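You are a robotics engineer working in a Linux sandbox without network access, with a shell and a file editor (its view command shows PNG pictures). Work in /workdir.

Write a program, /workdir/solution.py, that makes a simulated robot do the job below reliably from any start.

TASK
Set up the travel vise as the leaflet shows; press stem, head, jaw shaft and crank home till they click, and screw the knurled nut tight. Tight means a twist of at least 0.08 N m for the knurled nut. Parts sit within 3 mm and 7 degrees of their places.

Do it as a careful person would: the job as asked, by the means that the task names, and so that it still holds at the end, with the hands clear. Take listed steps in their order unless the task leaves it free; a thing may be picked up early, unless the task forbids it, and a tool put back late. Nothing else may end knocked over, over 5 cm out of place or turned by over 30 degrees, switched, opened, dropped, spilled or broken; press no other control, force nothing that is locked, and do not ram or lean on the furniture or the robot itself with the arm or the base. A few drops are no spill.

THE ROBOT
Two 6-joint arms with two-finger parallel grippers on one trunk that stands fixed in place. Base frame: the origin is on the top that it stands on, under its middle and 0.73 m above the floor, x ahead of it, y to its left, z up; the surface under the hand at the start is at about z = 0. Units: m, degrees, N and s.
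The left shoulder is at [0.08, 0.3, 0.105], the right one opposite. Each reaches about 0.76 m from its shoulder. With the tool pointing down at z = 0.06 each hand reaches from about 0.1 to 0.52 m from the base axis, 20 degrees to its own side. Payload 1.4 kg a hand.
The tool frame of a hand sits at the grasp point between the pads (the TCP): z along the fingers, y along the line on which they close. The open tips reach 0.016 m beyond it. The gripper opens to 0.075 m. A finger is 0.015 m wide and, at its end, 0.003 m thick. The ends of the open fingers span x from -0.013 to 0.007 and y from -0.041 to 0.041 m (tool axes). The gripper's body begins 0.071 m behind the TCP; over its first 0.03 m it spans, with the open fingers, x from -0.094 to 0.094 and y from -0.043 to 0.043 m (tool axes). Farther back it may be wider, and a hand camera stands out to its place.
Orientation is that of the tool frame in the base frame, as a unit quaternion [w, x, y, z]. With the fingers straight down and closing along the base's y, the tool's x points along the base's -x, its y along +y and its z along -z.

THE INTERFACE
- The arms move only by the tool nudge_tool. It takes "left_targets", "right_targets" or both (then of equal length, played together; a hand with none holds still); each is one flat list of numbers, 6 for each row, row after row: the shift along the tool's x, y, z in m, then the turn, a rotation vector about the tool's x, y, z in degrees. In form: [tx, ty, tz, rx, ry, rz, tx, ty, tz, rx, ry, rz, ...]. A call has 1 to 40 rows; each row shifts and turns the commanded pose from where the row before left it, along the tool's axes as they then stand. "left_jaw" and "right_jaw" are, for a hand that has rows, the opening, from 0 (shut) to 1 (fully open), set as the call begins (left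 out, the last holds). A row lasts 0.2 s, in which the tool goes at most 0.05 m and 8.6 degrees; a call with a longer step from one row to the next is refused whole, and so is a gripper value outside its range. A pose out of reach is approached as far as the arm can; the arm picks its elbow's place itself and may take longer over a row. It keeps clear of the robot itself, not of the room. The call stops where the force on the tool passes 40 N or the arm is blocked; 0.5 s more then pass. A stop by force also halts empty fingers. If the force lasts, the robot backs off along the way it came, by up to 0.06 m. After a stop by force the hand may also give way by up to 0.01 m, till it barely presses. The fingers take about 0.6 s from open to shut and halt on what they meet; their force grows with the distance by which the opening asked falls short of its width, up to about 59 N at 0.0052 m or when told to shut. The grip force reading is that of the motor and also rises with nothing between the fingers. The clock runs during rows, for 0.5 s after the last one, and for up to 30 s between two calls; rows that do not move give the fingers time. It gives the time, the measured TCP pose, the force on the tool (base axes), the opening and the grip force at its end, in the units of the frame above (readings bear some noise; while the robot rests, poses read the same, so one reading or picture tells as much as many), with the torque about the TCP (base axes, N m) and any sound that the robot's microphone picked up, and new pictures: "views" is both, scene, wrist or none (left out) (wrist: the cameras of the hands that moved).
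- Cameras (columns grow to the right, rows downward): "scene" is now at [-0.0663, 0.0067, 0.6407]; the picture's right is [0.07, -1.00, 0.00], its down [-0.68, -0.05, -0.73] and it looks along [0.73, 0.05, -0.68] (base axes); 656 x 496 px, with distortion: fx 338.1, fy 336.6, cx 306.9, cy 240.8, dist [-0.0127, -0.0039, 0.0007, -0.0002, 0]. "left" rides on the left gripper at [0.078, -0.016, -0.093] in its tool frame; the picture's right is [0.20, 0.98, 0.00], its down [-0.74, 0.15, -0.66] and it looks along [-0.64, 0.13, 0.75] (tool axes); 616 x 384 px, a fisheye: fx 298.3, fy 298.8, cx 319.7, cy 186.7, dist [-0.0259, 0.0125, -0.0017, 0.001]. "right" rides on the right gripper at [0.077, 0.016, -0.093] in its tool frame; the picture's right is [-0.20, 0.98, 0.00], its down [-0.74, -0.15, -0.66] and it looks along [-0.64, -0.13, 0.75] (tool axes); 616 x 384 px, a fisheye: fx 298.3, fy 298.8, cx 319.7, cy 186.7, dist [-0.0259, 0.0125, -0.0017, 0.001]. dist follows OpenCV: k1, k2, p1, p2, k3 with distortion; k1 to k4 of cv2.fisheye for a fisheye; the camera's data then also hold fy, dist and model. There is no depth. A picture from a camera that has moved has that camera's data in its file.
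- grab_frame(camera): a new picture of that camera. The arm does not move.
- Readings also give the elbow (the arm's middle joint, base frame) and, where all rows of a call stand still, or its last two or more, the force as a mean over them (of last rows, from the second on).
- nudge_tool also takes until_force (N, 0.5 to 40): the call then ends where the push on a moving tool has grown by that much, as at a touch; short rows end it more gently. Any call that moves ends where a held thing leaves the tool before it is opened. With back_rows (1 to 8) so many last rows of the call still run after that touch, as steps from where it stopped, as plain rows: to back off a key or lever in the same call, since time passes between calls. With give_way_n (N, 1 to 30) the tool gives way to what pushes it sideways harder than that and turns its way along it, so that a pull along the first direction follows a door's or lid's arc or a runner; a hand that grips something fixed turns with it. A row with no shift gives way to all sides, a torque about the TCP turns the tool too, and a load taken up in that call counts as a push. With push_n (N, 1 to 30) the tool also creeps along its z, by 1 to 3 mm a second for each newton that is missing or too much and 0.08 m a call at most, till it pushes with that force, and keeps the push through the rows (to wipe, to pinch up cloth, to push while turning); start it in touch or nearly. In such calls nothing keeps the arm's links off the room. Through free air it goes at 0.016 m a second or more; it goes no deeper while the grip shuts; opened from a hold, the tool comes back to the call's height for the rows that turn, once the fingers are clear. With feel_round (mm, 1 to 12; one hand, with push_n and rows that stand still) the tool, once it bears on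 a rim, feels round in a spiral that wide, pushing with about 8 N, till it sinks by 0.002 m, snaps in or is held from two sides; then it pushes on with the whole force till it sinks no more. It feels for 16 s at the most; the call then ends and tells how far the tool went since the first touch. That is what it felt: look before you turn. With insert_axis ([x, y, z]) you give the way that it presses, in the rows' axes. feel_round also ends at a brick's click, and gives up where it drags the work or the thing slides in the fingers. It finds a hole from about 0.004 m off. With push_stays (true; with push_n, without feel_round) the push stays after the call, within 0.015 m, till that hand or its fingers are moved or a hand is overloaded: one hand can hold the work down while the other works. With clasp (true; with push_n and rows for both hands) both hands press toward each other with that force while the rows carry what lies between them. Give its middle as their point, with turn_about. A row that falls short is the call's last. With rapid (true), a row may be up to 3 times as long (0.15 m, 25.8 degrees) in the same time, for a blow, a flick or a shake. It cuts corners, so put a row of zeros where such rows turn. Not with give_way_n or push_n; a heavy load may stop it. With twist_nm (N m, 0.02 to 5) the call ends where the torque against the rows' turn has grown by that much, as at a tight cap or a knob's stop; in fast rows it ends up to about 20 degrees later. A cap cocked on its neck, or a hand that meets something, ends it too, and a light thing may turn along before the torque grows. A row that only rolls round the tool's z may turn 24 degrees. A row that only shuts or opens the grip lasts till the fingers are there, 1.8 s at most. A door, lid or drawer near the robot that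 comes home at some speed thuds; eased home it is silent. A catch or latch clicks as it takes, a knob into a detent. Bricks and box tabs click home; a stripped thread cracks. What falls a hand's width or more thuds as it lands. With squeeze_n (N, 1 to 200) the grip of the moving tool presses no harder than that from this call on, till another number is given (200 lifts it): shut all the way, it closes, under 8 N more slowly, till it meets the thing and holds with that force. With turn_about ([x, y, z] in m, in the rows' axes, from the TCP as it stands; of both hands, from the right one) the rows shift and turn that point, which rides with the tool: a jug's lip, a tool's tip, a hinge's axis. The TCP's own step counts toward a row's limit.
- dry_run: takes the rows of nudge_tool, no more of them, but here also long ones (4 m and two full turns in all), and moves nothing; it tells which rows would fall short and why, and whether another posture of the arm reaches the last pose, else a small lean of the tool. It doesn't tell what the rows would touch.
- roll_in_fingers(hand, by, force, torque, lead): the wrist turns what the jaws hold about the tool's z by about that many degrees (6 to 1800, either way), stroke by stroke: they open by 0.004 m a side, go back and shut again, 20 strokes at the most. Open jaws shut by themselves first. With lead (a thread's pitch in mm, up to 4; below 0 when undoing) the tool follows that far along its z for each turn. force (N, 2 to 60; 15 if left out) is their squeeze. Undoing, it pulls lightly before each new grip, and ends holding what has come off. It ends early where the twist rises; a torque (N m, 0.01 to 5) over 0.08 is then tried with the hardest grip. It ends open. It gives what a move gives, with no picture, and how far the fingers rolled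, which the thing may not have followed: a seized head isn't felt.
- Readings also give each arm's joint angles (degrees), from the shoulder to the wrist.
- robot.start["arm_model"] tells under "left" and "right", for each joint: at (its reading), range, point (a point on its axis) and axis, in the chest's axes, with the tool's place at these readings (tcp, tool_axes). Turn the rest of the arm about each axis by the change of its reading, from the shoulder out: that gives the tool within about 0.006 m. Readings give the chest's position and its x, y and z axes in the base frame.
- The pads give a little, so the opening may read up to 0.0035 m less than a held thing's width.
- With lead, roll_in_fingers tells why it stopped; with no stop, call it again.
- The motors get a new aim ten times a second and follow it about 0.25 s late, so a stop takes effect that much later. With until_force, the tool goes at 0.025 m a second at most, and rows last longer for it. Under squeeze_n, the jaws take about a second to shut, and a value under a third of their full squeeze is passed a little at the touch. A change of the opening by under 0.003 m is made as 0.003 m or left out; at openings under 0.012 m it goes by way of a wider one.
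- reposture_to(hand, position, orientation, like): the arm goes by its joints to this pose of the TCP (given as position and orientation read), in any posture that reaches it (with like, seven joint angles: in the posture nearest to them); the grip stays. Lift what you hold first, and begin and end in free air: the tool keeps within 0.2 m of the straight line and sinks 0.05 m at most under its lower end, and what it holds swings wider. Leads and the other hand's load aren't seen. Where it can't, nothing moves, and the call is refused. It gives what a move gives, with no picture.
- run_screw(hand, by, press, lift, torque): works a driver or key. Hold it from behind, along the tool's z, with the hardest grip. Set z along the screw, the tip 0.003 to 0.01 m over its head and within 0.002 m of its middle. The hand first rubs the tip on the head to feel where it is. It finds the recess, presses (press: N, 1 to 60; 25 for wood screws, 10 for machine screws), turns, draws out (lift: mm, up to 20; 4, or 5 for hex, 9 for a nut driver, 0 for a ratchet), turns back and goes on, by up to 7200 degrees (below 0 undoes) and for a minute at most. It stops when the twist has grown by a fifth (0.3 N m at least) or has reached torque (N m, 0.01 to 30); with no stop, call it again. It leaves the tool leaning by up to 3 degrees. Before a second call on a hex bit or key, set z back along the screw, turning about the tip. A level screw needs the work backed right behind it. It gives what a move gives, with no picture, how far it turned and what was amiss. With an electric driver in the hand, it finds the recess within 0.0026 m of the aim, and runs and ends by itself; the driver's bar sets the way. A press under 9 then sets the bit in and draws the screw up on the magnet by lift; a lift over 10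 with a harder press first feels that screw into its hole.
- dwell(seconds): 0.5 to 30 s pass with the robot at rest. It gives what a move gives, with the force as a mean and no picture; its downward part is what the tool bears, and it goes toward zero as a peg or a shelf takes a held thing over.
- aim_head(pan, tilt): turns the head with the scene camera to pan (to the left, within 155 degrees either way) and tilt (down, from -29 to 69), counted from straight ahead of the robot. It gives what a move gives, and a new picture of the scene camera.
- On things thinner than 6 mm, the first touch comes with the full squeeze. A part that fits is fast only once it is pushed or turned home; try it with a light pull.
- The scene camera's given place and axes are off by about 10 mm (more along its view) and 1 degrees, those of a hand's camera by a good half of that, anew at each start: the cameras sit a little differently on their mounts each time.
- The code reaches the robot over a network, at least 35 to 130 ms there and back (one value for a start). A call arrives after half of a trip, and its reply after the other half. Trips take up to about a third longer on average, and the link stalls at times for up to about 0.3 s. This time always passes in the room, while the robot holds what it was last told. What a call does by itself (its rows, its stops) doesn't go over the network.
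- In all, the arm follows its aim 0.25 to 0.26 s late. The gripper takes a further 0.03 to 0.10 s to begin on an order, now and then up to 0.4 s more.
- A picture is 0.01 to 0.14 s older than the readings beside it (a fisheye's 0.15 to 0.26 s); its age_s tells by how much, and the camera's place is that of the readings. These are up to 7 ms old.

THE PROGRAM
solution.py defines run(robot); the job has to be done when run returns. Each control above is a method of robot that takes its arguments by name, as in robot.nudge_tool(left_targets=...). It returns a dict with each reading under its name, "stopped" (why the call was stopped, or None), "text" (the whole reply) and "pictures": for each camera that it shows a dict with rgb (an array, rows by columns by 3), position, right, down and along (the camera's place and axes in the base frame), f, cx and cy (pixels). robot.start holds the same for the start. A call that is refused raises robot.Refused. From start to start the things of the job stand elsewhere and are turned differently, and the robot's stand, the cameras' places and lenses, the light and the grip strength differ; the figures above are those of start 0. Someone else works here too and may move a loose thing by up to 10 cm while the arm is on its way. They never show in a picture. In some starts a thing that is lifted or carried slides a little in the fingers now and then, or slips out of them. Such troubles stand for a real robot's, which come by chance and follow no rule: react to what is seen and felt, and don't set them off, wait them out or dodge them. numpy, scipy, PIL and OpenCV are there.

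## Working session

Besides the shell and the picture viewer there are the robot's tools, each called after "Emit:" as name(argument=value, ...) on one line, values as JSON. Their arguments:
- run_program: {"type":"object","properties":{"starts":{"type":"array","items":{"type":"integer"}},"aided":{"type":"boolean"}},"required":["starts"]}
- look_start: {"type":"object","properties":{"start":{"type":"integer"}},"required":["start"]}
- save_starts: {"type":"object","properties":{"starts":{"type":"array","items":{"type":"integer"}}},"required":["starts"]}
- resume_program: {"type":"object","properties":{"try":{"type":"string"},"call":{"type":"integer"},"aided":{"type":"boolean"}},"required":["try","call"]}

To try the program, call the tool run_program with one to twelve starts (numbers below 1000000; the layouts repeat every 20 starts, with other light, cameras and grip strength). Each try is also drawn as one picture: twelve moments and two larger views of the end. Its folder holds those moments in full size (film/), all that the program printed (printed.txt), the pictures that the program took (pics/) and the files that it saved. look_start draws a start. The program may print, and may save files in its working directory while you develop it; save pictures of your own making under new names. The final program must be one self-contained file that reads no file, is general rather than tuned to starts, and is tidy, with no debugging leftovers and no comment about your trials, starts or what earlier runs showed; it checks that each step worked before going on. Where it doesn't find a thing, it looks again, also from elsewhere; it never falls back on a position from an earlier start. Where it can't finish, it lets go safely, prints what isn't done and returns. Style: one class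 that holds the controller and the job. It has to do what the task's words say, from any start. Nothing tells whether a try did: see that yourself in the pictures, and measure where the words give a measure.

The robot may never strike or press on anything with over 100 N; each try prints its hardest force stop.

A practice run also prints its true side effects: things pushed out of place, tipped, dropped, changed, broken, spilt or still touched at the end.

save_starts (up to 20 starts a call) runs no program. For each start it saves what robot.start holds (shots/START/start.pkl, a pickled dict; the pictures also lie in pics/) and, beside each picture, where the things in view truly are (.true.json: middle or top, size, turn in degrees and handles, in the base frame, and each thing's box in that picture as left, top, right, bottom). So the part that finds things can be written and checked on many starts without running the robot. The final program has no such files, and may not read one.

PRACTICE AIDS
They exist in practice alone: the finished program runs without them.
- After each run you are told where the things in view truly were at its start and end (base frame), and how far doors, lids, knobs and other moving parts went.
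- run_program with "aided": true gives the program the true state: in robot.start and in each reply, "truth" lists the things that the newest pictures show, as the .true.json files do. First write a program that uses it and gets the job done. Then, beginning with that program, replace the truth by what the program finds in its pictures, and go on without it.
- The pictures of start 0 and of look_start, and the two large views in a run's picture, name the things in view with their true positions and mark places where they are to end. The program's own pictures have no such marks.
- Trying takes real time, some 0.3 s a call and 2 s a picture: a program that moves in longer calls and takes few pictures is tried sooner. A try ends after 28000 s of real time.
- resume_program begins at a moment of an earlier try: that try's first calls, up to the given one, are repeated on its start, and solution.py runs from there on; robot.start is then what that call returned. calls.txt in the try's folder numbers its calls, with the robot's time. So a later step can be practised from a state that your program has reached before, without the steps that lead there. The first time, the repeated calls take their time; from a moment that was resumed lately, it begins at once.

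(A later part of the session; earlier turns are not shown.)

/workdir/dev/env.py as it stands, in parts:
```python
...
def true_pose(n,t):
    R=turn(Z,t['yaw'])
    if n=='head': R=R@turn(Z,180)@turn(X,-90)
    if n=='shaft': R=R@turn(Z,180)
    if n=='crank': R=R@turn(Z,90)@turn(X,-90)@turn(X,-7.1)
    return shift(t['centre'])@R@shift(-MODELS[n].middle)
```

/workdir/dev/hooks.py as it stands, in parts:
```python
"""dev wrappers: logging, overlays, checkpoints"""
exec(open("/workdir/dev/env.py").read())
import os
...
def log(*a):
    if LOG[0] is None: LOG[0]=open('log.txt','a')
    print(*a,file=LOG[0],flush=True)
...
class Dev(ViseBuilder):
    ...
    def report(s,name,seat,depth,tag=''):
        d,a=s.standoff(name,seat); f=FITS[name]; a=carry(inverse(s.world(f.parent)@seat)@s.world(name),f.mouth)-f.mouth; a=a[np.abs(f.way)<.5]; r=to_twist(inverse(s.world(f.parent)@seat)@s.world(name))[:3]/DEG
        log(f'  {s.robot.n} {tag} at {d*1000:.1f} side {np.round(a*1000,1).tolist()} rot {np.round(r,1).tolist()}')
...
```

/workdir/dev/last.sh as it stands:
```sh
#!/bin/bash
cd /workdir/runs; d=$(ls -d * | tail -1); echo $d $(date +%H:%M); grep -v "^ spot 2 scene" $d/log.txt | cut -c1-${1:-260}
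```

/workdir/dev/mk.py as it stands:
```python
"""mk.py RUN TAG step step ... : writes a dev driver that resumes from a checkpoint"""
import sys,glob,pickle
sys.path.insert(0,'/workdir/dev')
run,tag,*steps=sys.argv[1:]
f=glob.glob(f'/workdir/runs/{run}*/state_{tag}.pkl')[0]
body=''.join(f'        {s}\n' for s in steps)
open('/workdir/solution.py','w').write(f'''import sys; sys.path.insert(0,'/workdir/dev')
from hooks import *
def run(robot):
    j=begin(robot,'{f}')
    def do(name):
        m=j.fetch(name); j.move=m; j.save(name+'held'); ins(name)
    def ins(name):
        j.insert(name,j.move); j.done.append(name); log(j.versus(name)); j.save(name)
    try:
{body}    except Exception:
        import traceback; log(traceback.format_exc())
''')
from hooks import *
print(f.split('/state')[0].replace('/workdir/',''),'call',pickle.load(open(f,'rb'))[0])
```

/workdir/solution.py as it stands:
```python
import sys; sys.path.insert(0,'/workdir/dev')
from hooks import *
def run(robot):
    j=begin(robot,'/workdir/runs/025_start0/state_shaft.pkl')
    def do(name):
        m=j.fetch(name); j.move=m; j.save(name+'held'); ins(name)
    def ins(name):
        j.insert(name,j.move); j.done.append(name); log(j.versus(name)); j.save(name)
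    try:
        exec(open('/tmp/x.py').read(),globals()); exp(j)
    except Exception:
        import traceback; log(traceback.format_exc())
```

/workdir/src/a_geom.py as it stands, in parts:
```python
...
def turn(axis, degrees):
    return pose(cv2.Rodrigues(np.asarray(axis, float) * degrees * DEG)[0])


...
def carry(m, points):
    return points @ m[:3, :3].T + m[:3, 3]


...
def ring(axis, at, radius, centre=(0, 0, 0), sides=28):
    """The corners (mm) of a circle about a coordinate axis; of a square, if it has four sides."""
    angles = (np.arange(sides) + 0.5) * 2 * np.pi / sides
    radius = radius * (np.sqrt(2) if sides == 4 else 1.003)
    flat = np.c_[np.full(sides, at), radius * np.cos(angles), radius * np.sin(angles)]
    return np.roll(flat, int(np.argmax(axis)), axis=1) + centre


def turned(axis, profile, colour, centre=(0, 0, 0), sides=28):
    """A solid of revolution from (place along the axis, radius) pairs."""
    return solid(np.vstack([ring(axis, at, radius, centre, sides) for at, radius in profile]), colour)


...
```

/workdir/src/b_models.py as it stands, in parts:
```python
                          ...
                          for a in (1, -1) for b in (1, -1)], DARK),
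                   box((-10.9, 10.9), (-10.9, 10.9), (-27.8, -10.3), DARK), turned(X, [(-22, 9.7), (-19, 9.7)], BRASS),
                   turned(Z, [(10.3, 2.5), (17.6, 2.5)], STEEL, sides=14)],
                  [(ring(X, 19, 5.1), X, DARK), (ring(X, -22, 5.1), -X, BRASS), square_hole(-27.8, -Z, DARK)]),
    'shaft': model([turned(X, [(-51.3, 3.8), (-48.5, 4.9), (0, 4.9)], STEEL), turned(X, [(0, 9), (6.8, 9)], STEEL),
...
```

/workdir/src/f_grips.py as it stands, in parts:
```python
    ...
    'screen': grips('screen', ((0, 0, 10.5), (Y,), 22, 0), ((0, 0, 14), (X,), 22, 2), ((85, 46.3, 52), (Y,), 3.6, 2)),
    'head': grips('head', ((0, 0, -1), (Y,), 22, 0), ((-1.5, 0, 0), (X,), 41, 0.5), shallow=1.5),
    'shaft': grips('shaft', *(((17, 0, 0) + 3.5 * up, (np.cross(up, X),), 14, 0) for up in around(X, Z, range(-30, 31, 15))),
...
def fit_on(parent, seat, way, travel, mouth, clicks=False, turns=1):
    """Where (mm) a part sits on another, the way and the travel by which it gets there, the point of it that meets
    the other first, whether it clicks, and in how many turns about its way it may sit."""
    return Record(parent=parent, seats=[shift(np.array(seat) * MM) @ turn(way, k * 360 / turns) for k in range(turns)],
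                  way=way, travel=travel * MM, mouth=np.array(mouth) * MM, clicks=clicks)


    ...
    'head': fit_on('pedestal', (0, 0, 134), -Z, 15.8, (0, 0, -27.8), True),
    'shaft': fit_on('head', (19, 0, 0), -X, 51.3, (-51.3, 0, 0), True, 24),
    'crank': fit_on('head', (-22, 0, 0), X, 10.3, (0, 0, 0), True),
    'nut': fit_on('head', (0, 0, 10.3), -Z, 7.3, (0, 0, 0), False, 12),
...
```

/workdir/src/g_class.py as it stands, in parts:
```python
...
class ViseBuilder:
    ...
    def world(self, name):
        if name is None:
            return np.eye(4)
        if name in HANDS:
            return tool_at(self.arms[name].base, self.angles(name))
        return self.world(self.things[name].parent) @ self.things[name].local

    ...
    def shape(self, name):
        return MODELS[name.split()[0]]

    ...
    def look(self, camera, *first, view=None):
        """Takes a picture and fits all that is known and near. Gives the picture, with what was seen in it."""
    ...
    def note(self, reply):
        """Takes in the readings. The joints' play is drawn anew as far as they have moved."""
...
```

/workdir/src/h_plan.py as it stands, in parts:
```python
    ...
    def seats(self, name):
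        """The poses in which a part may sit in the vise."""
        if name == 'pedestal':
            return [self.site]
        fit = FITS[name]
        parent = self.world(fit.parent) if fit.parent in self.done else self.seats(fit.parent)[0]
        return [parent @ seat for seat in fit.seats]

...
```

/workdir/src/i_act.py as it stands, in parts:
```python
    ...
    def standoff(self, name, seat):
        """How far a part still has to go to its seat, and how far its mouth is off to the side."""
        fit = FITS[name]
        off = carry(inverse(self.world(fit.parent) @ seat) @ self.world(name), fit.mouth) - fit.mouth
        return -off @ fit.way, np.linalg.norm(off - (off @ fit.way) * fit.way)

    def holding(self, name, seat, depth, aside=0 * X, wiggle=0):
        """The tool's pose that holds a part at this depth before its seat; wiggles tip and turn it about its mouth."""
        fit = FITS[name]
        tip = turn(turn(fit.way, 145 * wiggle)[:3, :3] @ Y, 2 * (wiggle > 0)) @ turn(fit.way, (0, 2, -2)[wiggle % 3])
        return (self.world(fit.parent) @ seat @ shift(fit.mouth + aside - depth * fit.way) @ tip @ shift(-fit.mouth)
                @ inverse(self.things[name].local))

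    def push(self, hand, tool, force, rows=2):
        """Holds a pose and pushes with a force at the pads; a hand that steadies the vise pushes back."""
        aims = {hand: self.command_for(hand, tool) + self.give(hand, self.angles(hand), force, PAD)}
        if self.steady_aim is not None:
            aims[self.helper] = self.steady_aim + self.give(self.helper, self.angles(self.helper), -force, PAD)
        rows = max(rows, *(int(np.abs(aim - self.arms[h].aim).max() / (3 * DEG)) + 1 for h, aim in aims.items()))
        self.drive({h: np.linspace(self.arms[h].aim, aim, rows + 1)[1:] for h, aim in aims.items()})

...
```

Emit:
resume_program(try="runs/025_start0", call=677, aided=true)

```text
start 0: the program ran to its end; ended at 789 s after 6 calls; force stops 0; side effects: none; picture: runs/026_start0/film.png
truly, at the start (base frame, m): vise pedestal middle [0.458, -0.019, 0.016], turned -177.0 degrees; brass sleeve middle [0.467, 0.079, 0.018], turned -114.0 degrees; bobbin rest middle [0.292, 0.137, 0.023], turned 70.0 degrees; sight screen middle [0.45, -0.23, 0.033], turned 129.0 degrees; square stem middle [0.485, 0.17, 0.06], turned -90.0 degrees; vise head middle [0.345, -0.186, 0.011], turned -93.0 degrees; jaw shaft middle [0.305, -0.03, 0.024], turned 90.0 degrees; rotary crank middle [0.421, 0.211, 0.008], turned 131.0 degrees; knurled nut middle [0.373, -0.12, 0.007], turned -169.0 degrees; sun gear middle [0.39, 0.315, 0.021], turned -80.0 degrees; crank knob middle [0.318, 0.312, 0.01], turned -90.0 degrees; planet gear middle [0.475, 0.325, 0.006], turned -67.0 degrees; planet gear middle [0.405, 0.39, 0.006], turned -44.0 degrees; crank arm middle [0.314, 0.397, 0.009], turned -102.0 degrees; planet gear middle [0.485, 0.405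, 0.006], turned -90.0 degrees; pin cap middle [0.303, 0.49, 0.006], turned -90.0 degrees
truly, at the end (base frame, m): vise pedestal middle [0.178, -0.073, 0.016], turned -88.0 degrees; brass sleeve middle [0.177, -0.038, 0.05], turned -178.0 degrees; bobbin rest middle [0.18, -0.102, 0.089], turned -88.0 degrees; sight screen middle [0.198, -0.094, 0.113], turned -88.0 degrees; square stem middle [0.177, -0.038, 0.066], turned -178.0 degrees; vise head middle [0.177, -0.038, 0.129], turned 92.0 degrees; jaw shaft middle [0.178, -0.068, 0.134], turned 49.0 degrees; rotary crank middle [0.421, 0.211, 0.008], turned 131.0 degrees; knurled nut middle [0.373, -0.12, 0.007], turned -169.0 degrees; crank arm middle [0.314, 0.397, 0.009], turned -102.0 degrees; crank knob middle [0.318, 0.312, 0.01], turned -90.0 degrees; pin cap middle [0.303, 0.49, 0.006], turned -90.0 degrees; sun gear middle [0.39, 0.315, 0.021], turned -80.0 degrees; planet gear middle [0.405, 0.39, 0.006], turned -44.0 degrees; pin cap middle [0.299, 0.545, 0.006], turned -90.0 degrees; gear base middle [0.41, 0.54, 0.018], turned -90.0 degrees
```

```bash
cd /workdir; dev/last.sh 3000; ls runs/026*/pics; python -c "
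import cv2,numpy as np,glob
fs=sorted(glob.glob('runs/026_start0/pics/*.png'))[-2:]
ims=[cv2.resize(cv2.imread(f)[::-1,::-1][120:370,150:470],None,fx=3.5,fy=3.5,interpolation=cv2.INTER_CUBIC) for f in fs]
im=np.vstack(ims); im=(255*(im/255)**.7).astype(np.uint8)
cv2.imwrite('v/a.jpg',im)
"
```

```text
026_start0 00:28
True
 look 680 l pede 84 d1.1,0.2; scre 74 d0.9,0.2; rest 80; shaf 77 d2.4,0.7; head 75  
  680  at 2.1 side [0.3, 1.1] rot [0.0, 0.5, -0.4]
True
 look 683 r scre 75 d1.6,0.2; shaf 81; head 75 d1.1,0.2  
  683  at 2.3 side [0.3, 1.2] rot [0.2, 0.7, -0.4]
[{'name': 'vise pedestal', 'centre': [0.178, -0.073, 0.016], 'size': [0.13, 0.09, 0.032], 'yaw': -88.0, 'tilt': 0, 'foot_top_z': [0.0, 0.032]}, {'name': 'brass sleeve', 'centre': [0.177, -0.038, 0.05], 'size': [0.022, 0.022, 0.036], 'yaw': -178.0, 'tilt': 0, 'foot_top_z': [0.032, 0.068]}, {'name': 'bobbin rest', 'centre': [0.18, -0.102, 0.089], 'size': [0.149, 0.025, 0.045], 'yaw': -88.0, 'tilt': 3, 'foot_top_z': [0.063, 0.115]}, {'name': 'sight screen', 'centre': [0.198, -0.094, 0.113], 'size': [0.133, 0.059, 0.066], 'yaw': -88.0, 'tilt': 3, 'foot_top_z': [0.076, 0.149]}, {'name': 'square stem', 'centre': [0.177, -0.038, 0.066], 'size': [0.01, 0.01, 0.112], 'yaw': -178.0, 'tilt': 0, 'foot_top_z': [0.01, 0.122]}, {'name': 'vise head', 'centre': [0.177, -0.038, 0.129], 'size': [0.038, 0.022, 0.046], 'yaw': 92.0, 'tilt': 1, 'foot_top_z': [0.106, 0.153]}, {'name': 'jaw shaft', 'centre': [0.178, -0.068, 0.134], 'size': [0.018, 0.018, 0.121], 'yaw': 49.0, 'tilt': 91, 'foot_top_z': [0.124, 0.143]}, {'name': 'rotary crank', 'centre': [0.421, 0.211, 0.008], 'size': [0.048, 0.02, 0.024], 'yaw': 131.0, 'tilt': 90, 'foot_top_z': [-0.004, 0.021]}, {'name': 'knurled nut', 'centre': [0.373, -0.12, 0.007], 'size': [0.018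, 0.018, 0.014], 'yaw': -169.0, 'tilt': 0, 'foot_top_z': [0.0, 0.014]}, {'name': 'crank arm', 'centre': [0.314, 0.397, 0.009], 'size': [0.056, 0.02, 0.018], 'yaw': -102.0, 'tilt': 0, 'foot_top_z': [0.0, 0.018]}, {'name': 'crank knob', 'centre': [0.318, 0.312, 0.01], 'size': [0.015, 0.015, 0.02], 'yaw': -90.0, 'tilt': 0, 'foot_top_z': [0.0, 0.02]}, {'name': 'pin cap', 'centre': [0.303, 0.49, 0.006], 'size': [0.014, 0.014, 0.012], 'yaw': -90.0, 'tilt': 0, 'foot_top_z': [0.0, 0.012]}, {'name': 'sun gear', 'centre': [0.39, 0.315, 0.021], 'size': [0.034, 0.034, 0.041], 'yaw': -80.0, 'tilt': 0, 'foot_top_z': [0.0, 0.041]}, {'name': 'planet gear', 'centre': [0.405, 0.39, 0.006], 'size': [0.034, 0.034, 0.012], 'yaw': -44.0, 'tilt': 0, 'foot_top_z': [0.0, 0.012]}, {'name': 'pin cap', 'centre': [0.299, 0.545, 0.006], 'size': [0.014, 0.014, 0.012], 'yaw': -90.0, 'tilt': 0, 'foot_top_z': [0.0, 0.012]}, {'name': 'gear base', 'centre': [0.41, 0.54, 0.018], 'size': [0.121, 0.14, 0.036], 'yaw': -90.0, 'tilt': 0, 'foot_top_z': [0.0, 0.036]}]
== checkpoint seen call 683 t 789.1 offs [[-0.4, 0.9, -0.3, 2.3, -2.6, -2.4], [0.2, 0.5, -0.4, 1.9, 0.5, -1.6]]
740_right.json
740_right.png
743_left.json
743_left.png
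747_right.json
747_right.png
```

View /workdir/v/a.jpg

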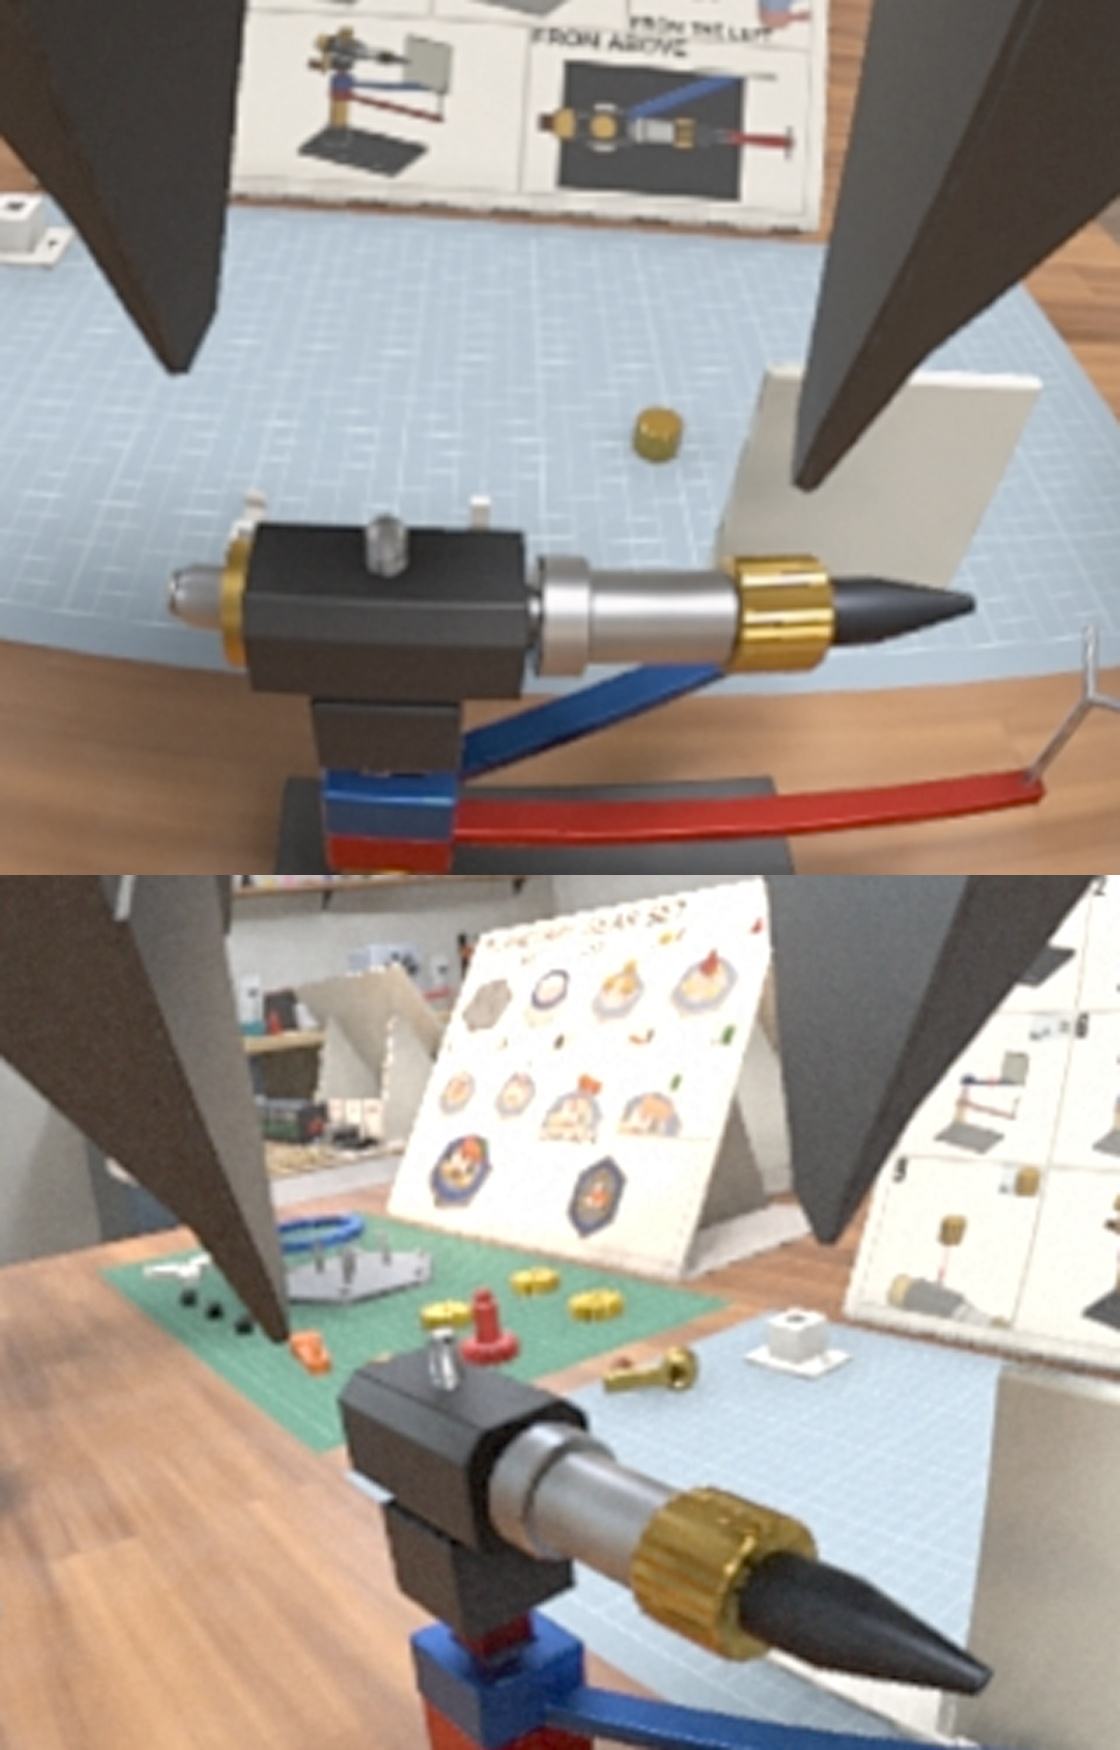

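```bash
cd /workdir; cat > /tmp/x.py <<'E'
def exp(j):
    name='shaft'; seat=FITS[name].seats[0]; hand='right'; fit=FITS[name]
    way=(j.world(fit.parent)@seat)[:3,:3]@fit.way
    def rep(f):
        R=np.array(j.now['right_force']);L=np.array(j.now['left_force'])
        P=carry(j.world('right'),PAD); 
        log(f, f"{j.standoff(name,seat)[0]*1000:.1f}",'R',np.round([R@way,R[0],R[2]],1),'L',np.round([L@way,L[0],L[2]],1),'TR',j.now['right_ft_torque'],'TL',j.now['left_ft_torque'],'dq',np.round((j.arms[hand].aim-j.arms[hand].q)/DEG,1),'clicked' if name in j.clicked else '')
        return max(np.linalg.norm(R),np.linalg.norm(L))
    for f in [0,8,16,24,30,36,40,43,46,49,52,55]:
        j.push(hand,j.holding(name,seat,min(j.standoff(name,seat)[0],2*MM)),f*way,5)
        j.note(j.robot.dwell(seconds=1.0))
        if rep(f)>36 or name in j.clicked: break
    j.push(hand,j.holding(name,seat,2*MM),0*way,8); rep(0)
    j.look('right'); j.report(name,seat,0)
E
python dev/mk.py 025 regrip "exec(open('/tmp/x.py').read(),globals()); exp(j)"
```

```text
runs/025_start0 call 647
```

Emit:
resume_program(try="runs/025_start0", call=647, aided=true)

```text
start 0: the program ran to its end; ended at 754 s after 18 calls; force stops 0; side effects: tv head is still touched; tv shaft is still touched; picture: runs/027_start0/film.png
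truly, at the start (base frame, m): vise pedestal middle [0.458, -0.019, 0.016], turned -177.0 degrees; brass sleeve middle [0.467, 0.079, 0.018], turned -114.0 degrees; bobbin rest middle [0.292, 0.137, 0.023], turned 70.0 degrees; sight screen middle [0.45, -0.23, 0.033], turned 129.0 degrees; square stem middle [0.485, 0.17, 0.06], turned -90.0 degrees; vise head middle [0.345, -0.186, 0.011], turned -93.0 degrees; jaw shaft middle [0.305, -0.03, 0.024], turned 90.0 degrees; rotary crank middle [0.421, 0.211, 0.008], turned 131.0 degrees; knurled nut middle [0.373, -0.12, 0.007], turned -169.0 degrees; sun gear middle [0.39, 0.315, 0.021], turned -80.0 degrees; crank knob middle [0.318, 0.312, 0.01], turned -90.0 degrees; planet gear middle [0.475, 0.325, 0.006], turned -67.0 degrees; planet gear middle [0.405, 0.39, 0.006], turned -44.0 degrees; crank arm middle [0.314, 0.397, 0.009], turned -102.0 degrees; planet gear middle [0.485, 0.405, 0.006], turned -90.0 degrees; pin cap middle [0.303, 0.49, 0.006], turned -90.0 degrees
truly, at the end (base frame, m): vise pedestal middle [0.178, -0.073, 0.016], turned -88.0 degrees; brass sleeve middle [0.177, -0.038, 0.05], turned -178.0 degrees; bobbin rest middle [0.18, -0.102, 0.089], turned -88.0 degrees; sight screen middle [0.198, -0.094, 0.113], turned -88.0 degrees; square stem middle [0.177, -0.038, 0.066], turned -178.0 degrees; vise head middle [0.177, -0.038, 0.129], turned 92.0 degrees; jaw shaft middle [0.177, -0.079, 0.135], turned -55.0 degrees; rotary crank middle [0.421, 0.211, 0.008], turned 131.0 degrees; knurled nut middle [0.373, -0.12, 0.007], turned -169.0 degrees; crank knob middle [0.318, 0.312, 0.01], turned -90.0 degrees; sun gear middle [0.39, 0.315, 0.021], turned -80.0 degrees
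```

```bash
cd /workdir; dev/last.sh
```

```text
027_start0 00:30
0 1.0 R [-2.  -1.3 -0.1] L [ 1.6 -1.   1.5] TR [0.0, -0.01, 0.01] TL [0.01, 0.0, 0.04] dq [ 0.8 -0.7  0.  -0.9  0.1  0.7] 
8 -0.4 R [-7.8 -0.3 -0.6] L [ 6.5 -0.2 -0.1] TR [-0.07, 0.0, 0.02] TL [0.07, 0.03, -0.05] dq [ 1.9 -0.5 -0.2 -4.  -2.   1.1] 
16 -1.3 R [-13.    0.3  -1.1] L [11.9 -0.3 -1.9] TR [-0.09, -0.02, 0.02] TL [0.09, 0.03, 0.06] dq [ 3.  -1.2 -0.1 -7.4 -4.   2.4] 
24 -3.0 R [-22.3   0.9   0.2] L [21.3 -0.1 -0.7] TR [-0.04, -0.01, 0.13] TL [0.05, 0.04, -0.11] dq [ 3.7 -0.7 -1.  -9.6 -6.5  1.7] 
30 -4.2 R [-25.3   1.9  -0.6] L [25.1  0.  -1.8] TR [-0.06, 0.0, 0.09] TL [0.01, -0.02, -0.12] dq [  3.7  -0.2  -1.3 -11.9  -9.    1.5] 
36 -6.5 R [-29.    0.6  -1.1] L [29.1  0.6 -1.9] TR [-0.1, -0.02, -0.03] TL [0.07, 0.03, -0.05] dq [  4.3  -0.8  -1.4 -14.5 -10.5   2.1] 
40 -11.0 R [-28.6   1.7  -4.6] L [31.8 -1.5 -2.7] TR [-0.09, -0.01, -0.07] TL [0.02, -0.02, 0.07] dq [  4.2  -0.8  -1.6 -15.6 -11.5   1.8] 
43 -14.2 R [-33.6   1.2  -4.6] L [37.4 -1.2 -1.9] TR [-0.07, -0.05, -0.05] TL [0.0, -0.01, 0.0] dq [  4.5  -0.2  -2.2 -17.  -12.1   1.5] 
0 5.4 R [ 1.6  0.  -0.5] L [ 0.  -0.5  1.6] TR [0.03, -0.02, -0.05] TL [0.0, 0.04, 0.03] dq [ 1.4 -1.  -0.  -1.4  1.1  1.9] 
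 look 665 r scre 63 d0.8,0.2; rest 61 d0.7,0.3 MISS ['shaft', 'head']
  665  at 5.0 side [-0.7, 2.1] rot [0.8, -0.8, -0.2]
```

```bash
cd /workdir; for r in runs/00[2-9]*; do echo $r $(ls $r/pics/*.png 2>/dev/null| wc -l); done; ls runs/002*/pics runs/003*/pics | head -60; ls v | tail -n +1 | grep -v '^o[0-9]'
```

```text
runs/002_start1 3
runs/003_start0 8
runs/004_start0 44
runs/005_start0 17
runs/005_start15 13
runs/005_start7 13
runs/005_start8 13
runs/006_start0 25
runs/007_start0 3
runs/008_start0 3
runs/009_start0 6
runs/002_start1/pics:
000_left.json
000_left.png
000_right.json
000_right.png
000_scene.json
000_scene.png

runs/003_start0/pics:
000_left.json
000_left.png
000_right.json
000_right.png
000_scene.json
000_scene.png
002_right.json
002_right.png
003_right.json
003_right.png
004_right.json
004_right.png
006_right.json
006_right.png
007_right.json
007_right.png
a.jpg
a.png
b.jpg
col.pkl
grid004.pkl
lay.png
m0.png
m10.png
p_crank.png
p_head.png
p_nut.png
p_pedestal.png
p_rest.png
p_screen.png
p_shaft.png
p_sleeve.png
p_stem.png
```

```bash
cd /workdir; python -c "
import cv2,numpy as np,glob
fs=sorted(glob.glob('runs/003_start0/pics/00[2-9]*.png'))
ims=[cv2.imread(f)[::-1,::-1] for f in fs]
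print(fs)
ims=ims+[ims[0]*0]*(len(ims)%2)
cv2.imwrite('v/a.jpg',np.vstack([np.hstack(ims[i:i+2]) for i in range(0,len(ims),2)]))
"
```

```text
['runs/003_start0/pics/002_right.png', 'runs/003_start0/pics/003_right.png', 'runs/003_start0/pics/004_right.png', 'runs/003_start0/pics/006_right.png', 'runs/003_start0/pics/007_right.png']
```

View /workdir/v/a.jpg

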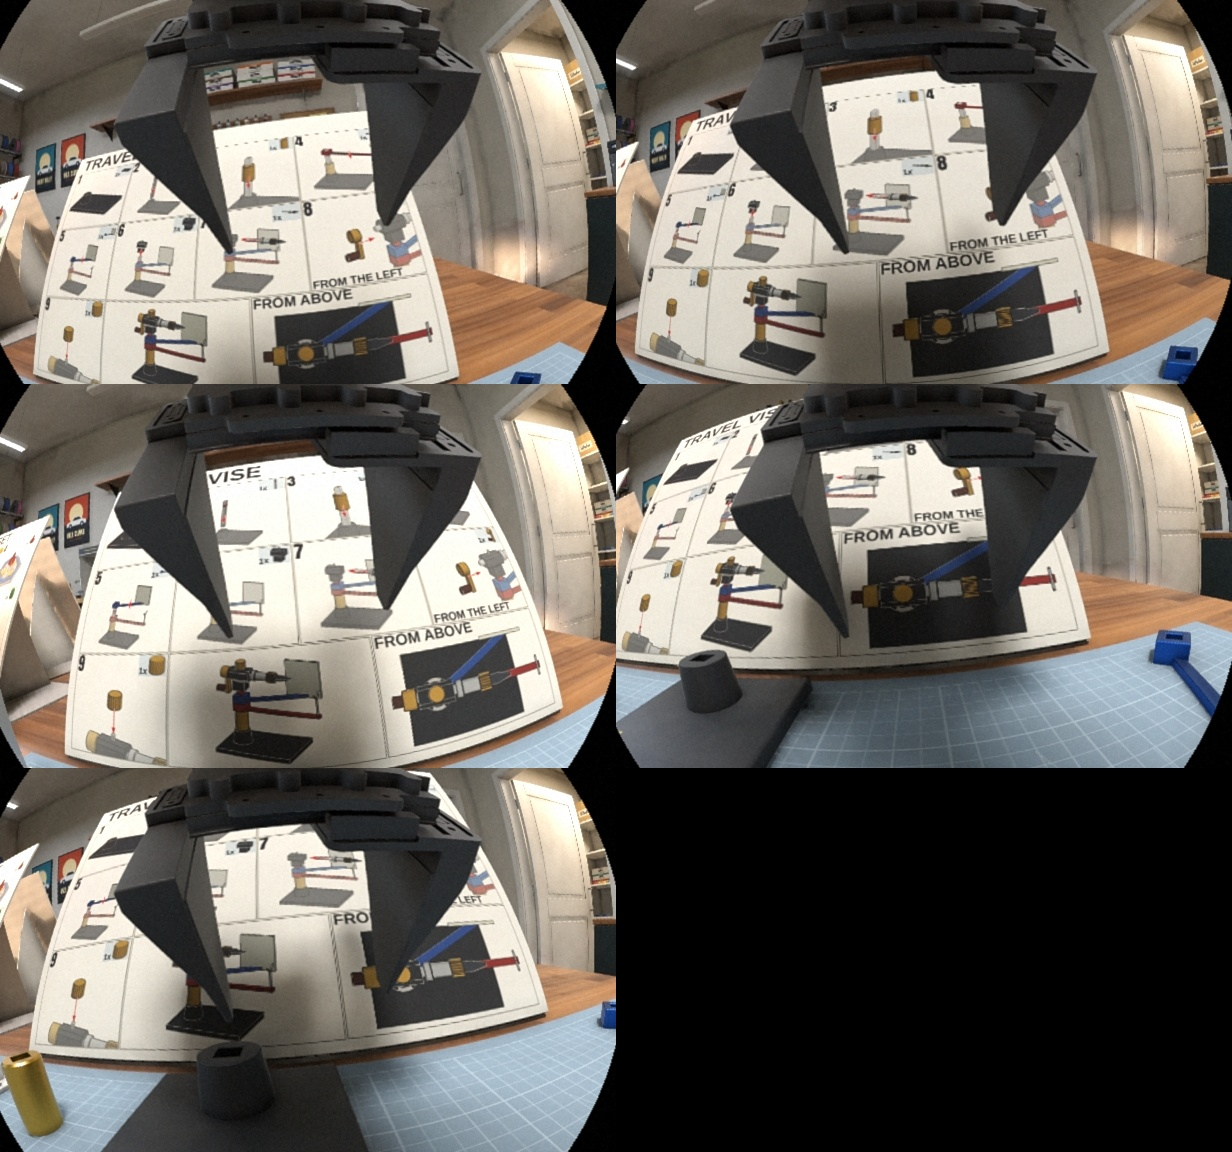

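```bash
cd /workdir; python -c "
import cv2,numpy as np,glob
def c(n,x0,y0,x1,y1,z):
    im=cv2.imread(f'runs/003_start0/pics/{n}_right.png')[::-1,::-1][y0:y1,x0:x1]
    im=cv2.resize(im,None,fx=z,fy=z,interpolation=cv2.INTER_LANCZOS4); return (255*(im/255)**.65).astype(np.uint8)
a=c('003',260,265,480,375,5.5)
b=c('004',200,262,340,385,4.5); d=c('003',200,160,470,260,4.4)
W=1210
pad=lambda i:np.pad(i,((0,0),(0,W-i.shape[1]),(0,0)))
e=c('004',420,140,530,240,5.2); e=np.pad(e,((0,b.shape[0]-e.shape[0]),(0,0),(0,0)))
cv2.imwrite('v/a.jpg',np.vstack([pad(a),pad(np.hstack([b,e])),pad(d)]))
"
```

```text
(no output)
```

View /workdir/v/a.jpg

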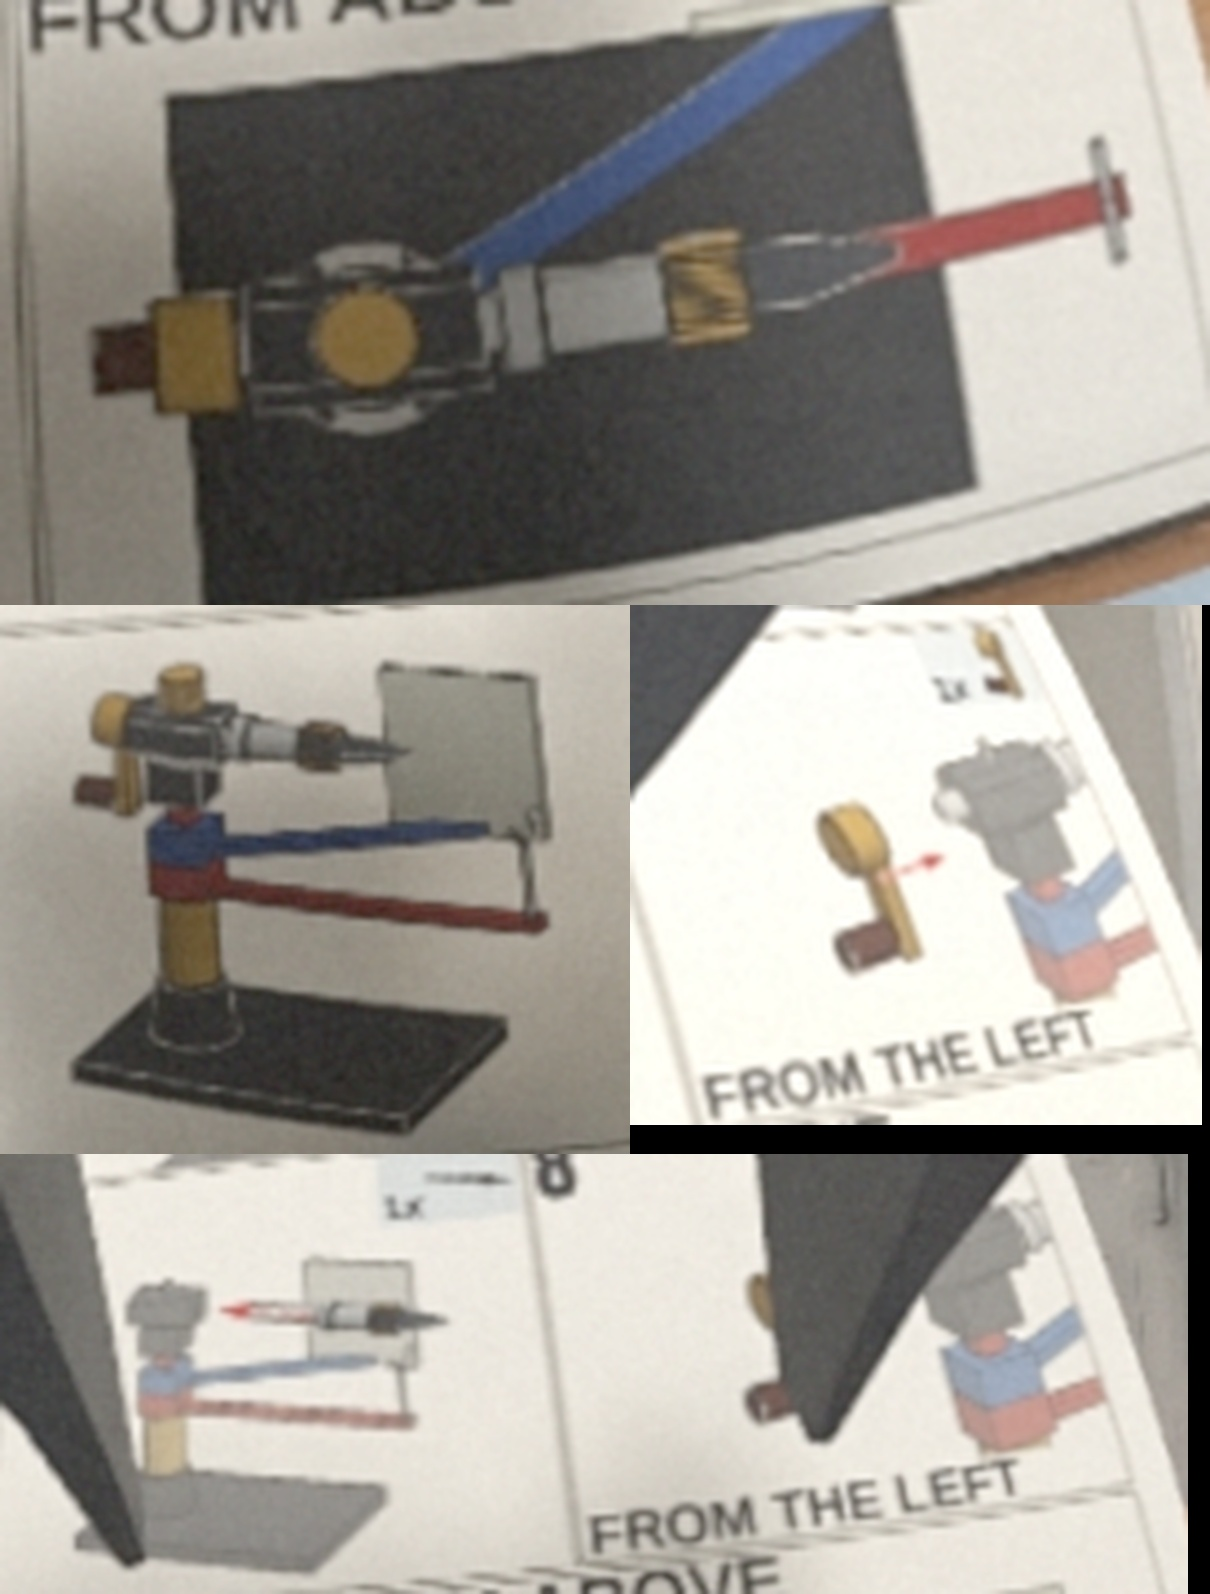

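```bash
cd /workdir; python - <<'E'
import re
p='src/b_models.py'; s=open(p).read()
s=s.replace("turned(X, [(-22, 9.7), (-19, 9.7)], BRASS)","turned(X, [(19, 9.7), (22, 9.7)], BRASS)")
s=s.replace("[(ring(X, 19, 5.1), X, DARK), (ring(X, -22, 5.1), -X, BRASS),","[(ring(X, -19, 5.1), -X, DARK), (ring(X, 22, 5.1), X, BRASS),")
open(p,'w').write(s)
p='src/f_grips.py'; s=open(p).read()
s=s.replace("((-1.5, 0, 0), (X,), 41, 0.5)","((1.5, 0, 0), (X,), 41, 0.5)")
s=s.replace("fit_on('head', (19, 0, 0), -X, 51.3,","fit_on('head', (21.5, 0, 0), -X, 51.3,")
s=s.replace("fit_on('head', (-22, 0, 0), X, 10.3,","fit_on('head', (-21, 0, 0), X, 9,")
open(p,'w').write(s)
p='dev/env.py'; s=open(p).read()
s=s.replace("if n=='head': R=R@turn(Z,180)@turn(X,-90)","if n=='head': R=R@turn(X,90)")
open(p,'w').write(s)
E
python dev/mk.py 019 screen "j.forget('head') if 'head' in j.things else 0" "do('head')" "do('shaft')"
```

```text
runs/019_start0 call 395
```

Emit:
resume_program(try="runs/019_start0", call=395, aided=true)

```text
start 0: the program ran to its end; ended at 905 s after 439 calls; force stops 0; side effects: tv head is still touched; tv shaft is still touched; picture: runs/028_start0/film.png
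truly, at the start (base frame, m): vise pedestal middle [0.458, -0.019, 0.016], turned -177.0 degrees; brass sleeve middle [0.467, 0.079, 0.018], turned -114.0 degrees; bobbin rest middle [0.292, 0.137, 0.023], turned 70.0 degrees; sight screen middle [0.45, -0.23, 0.033], turned 129.0 degrees; square stem middle [0.485, 0.17, 0.06], turned -90.0 degrees; vise head middle [0.345, -0.186, 0.011], turned -93.0 degrees; jaw shaft middle [0.305, -0.03, 0.024], turned 90.0 degrees; rotary crank middle [0.421, 0.211, 0.008], turned 131.0 degrees; knurled nut middle [0.373, -0.12, 0.007], turned -169.0 degrees; sun gear middle [0.39, 0.315, 0.021], turned -80.0 degrees; crank knob middle [0.318, 0.312, 0.01], turned -90.0 degrees; planet gear middle [0.475, 0.325, 0.006], turned -67.0 degrees; planet gear middle [0.405, 0.39, 0.006], turned -44.0 degrees; crank arm middle [0.314, 0.397, 0.009], turned -102.0 degrees; planet gear middle [0.485, 0.405, 0.006], turned -90.0 degrees; pin cap middle [0.303, 0.49, 0.006], turned -90.0 degrees
truly, at the end (base frame, m): vise pedestal middle [0.179, -0.073, 0.016], turned -88.0 degrees; brass sleeve middle [0.178, -0.038, 0.05], turned -178.0 degrees; bobbin rest middle [0.18, -0.102, 0.089], turned -88.0 degrees; sight screen middle [0.198, -0.093, 0.113], turned -88.0 degrees; square stem middle [0.178, -0.038, 0.066], turned -178.0 degrees; vise head middle [0.178, -0.037, 0.129], turned -88.0 degrees; jaw shaft middle [0.184, -0.126, 0.135], turned -74.0 degrees; rotary crank middle [0.421, 0.211, 0.008], turned 131.0 degrees; knurled nut middle [0.373, -0.12, 0.007], turned -169.0 degrees; sun gear middle [0.39, 0.315, 0.021], turned -80.0 degrees
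```

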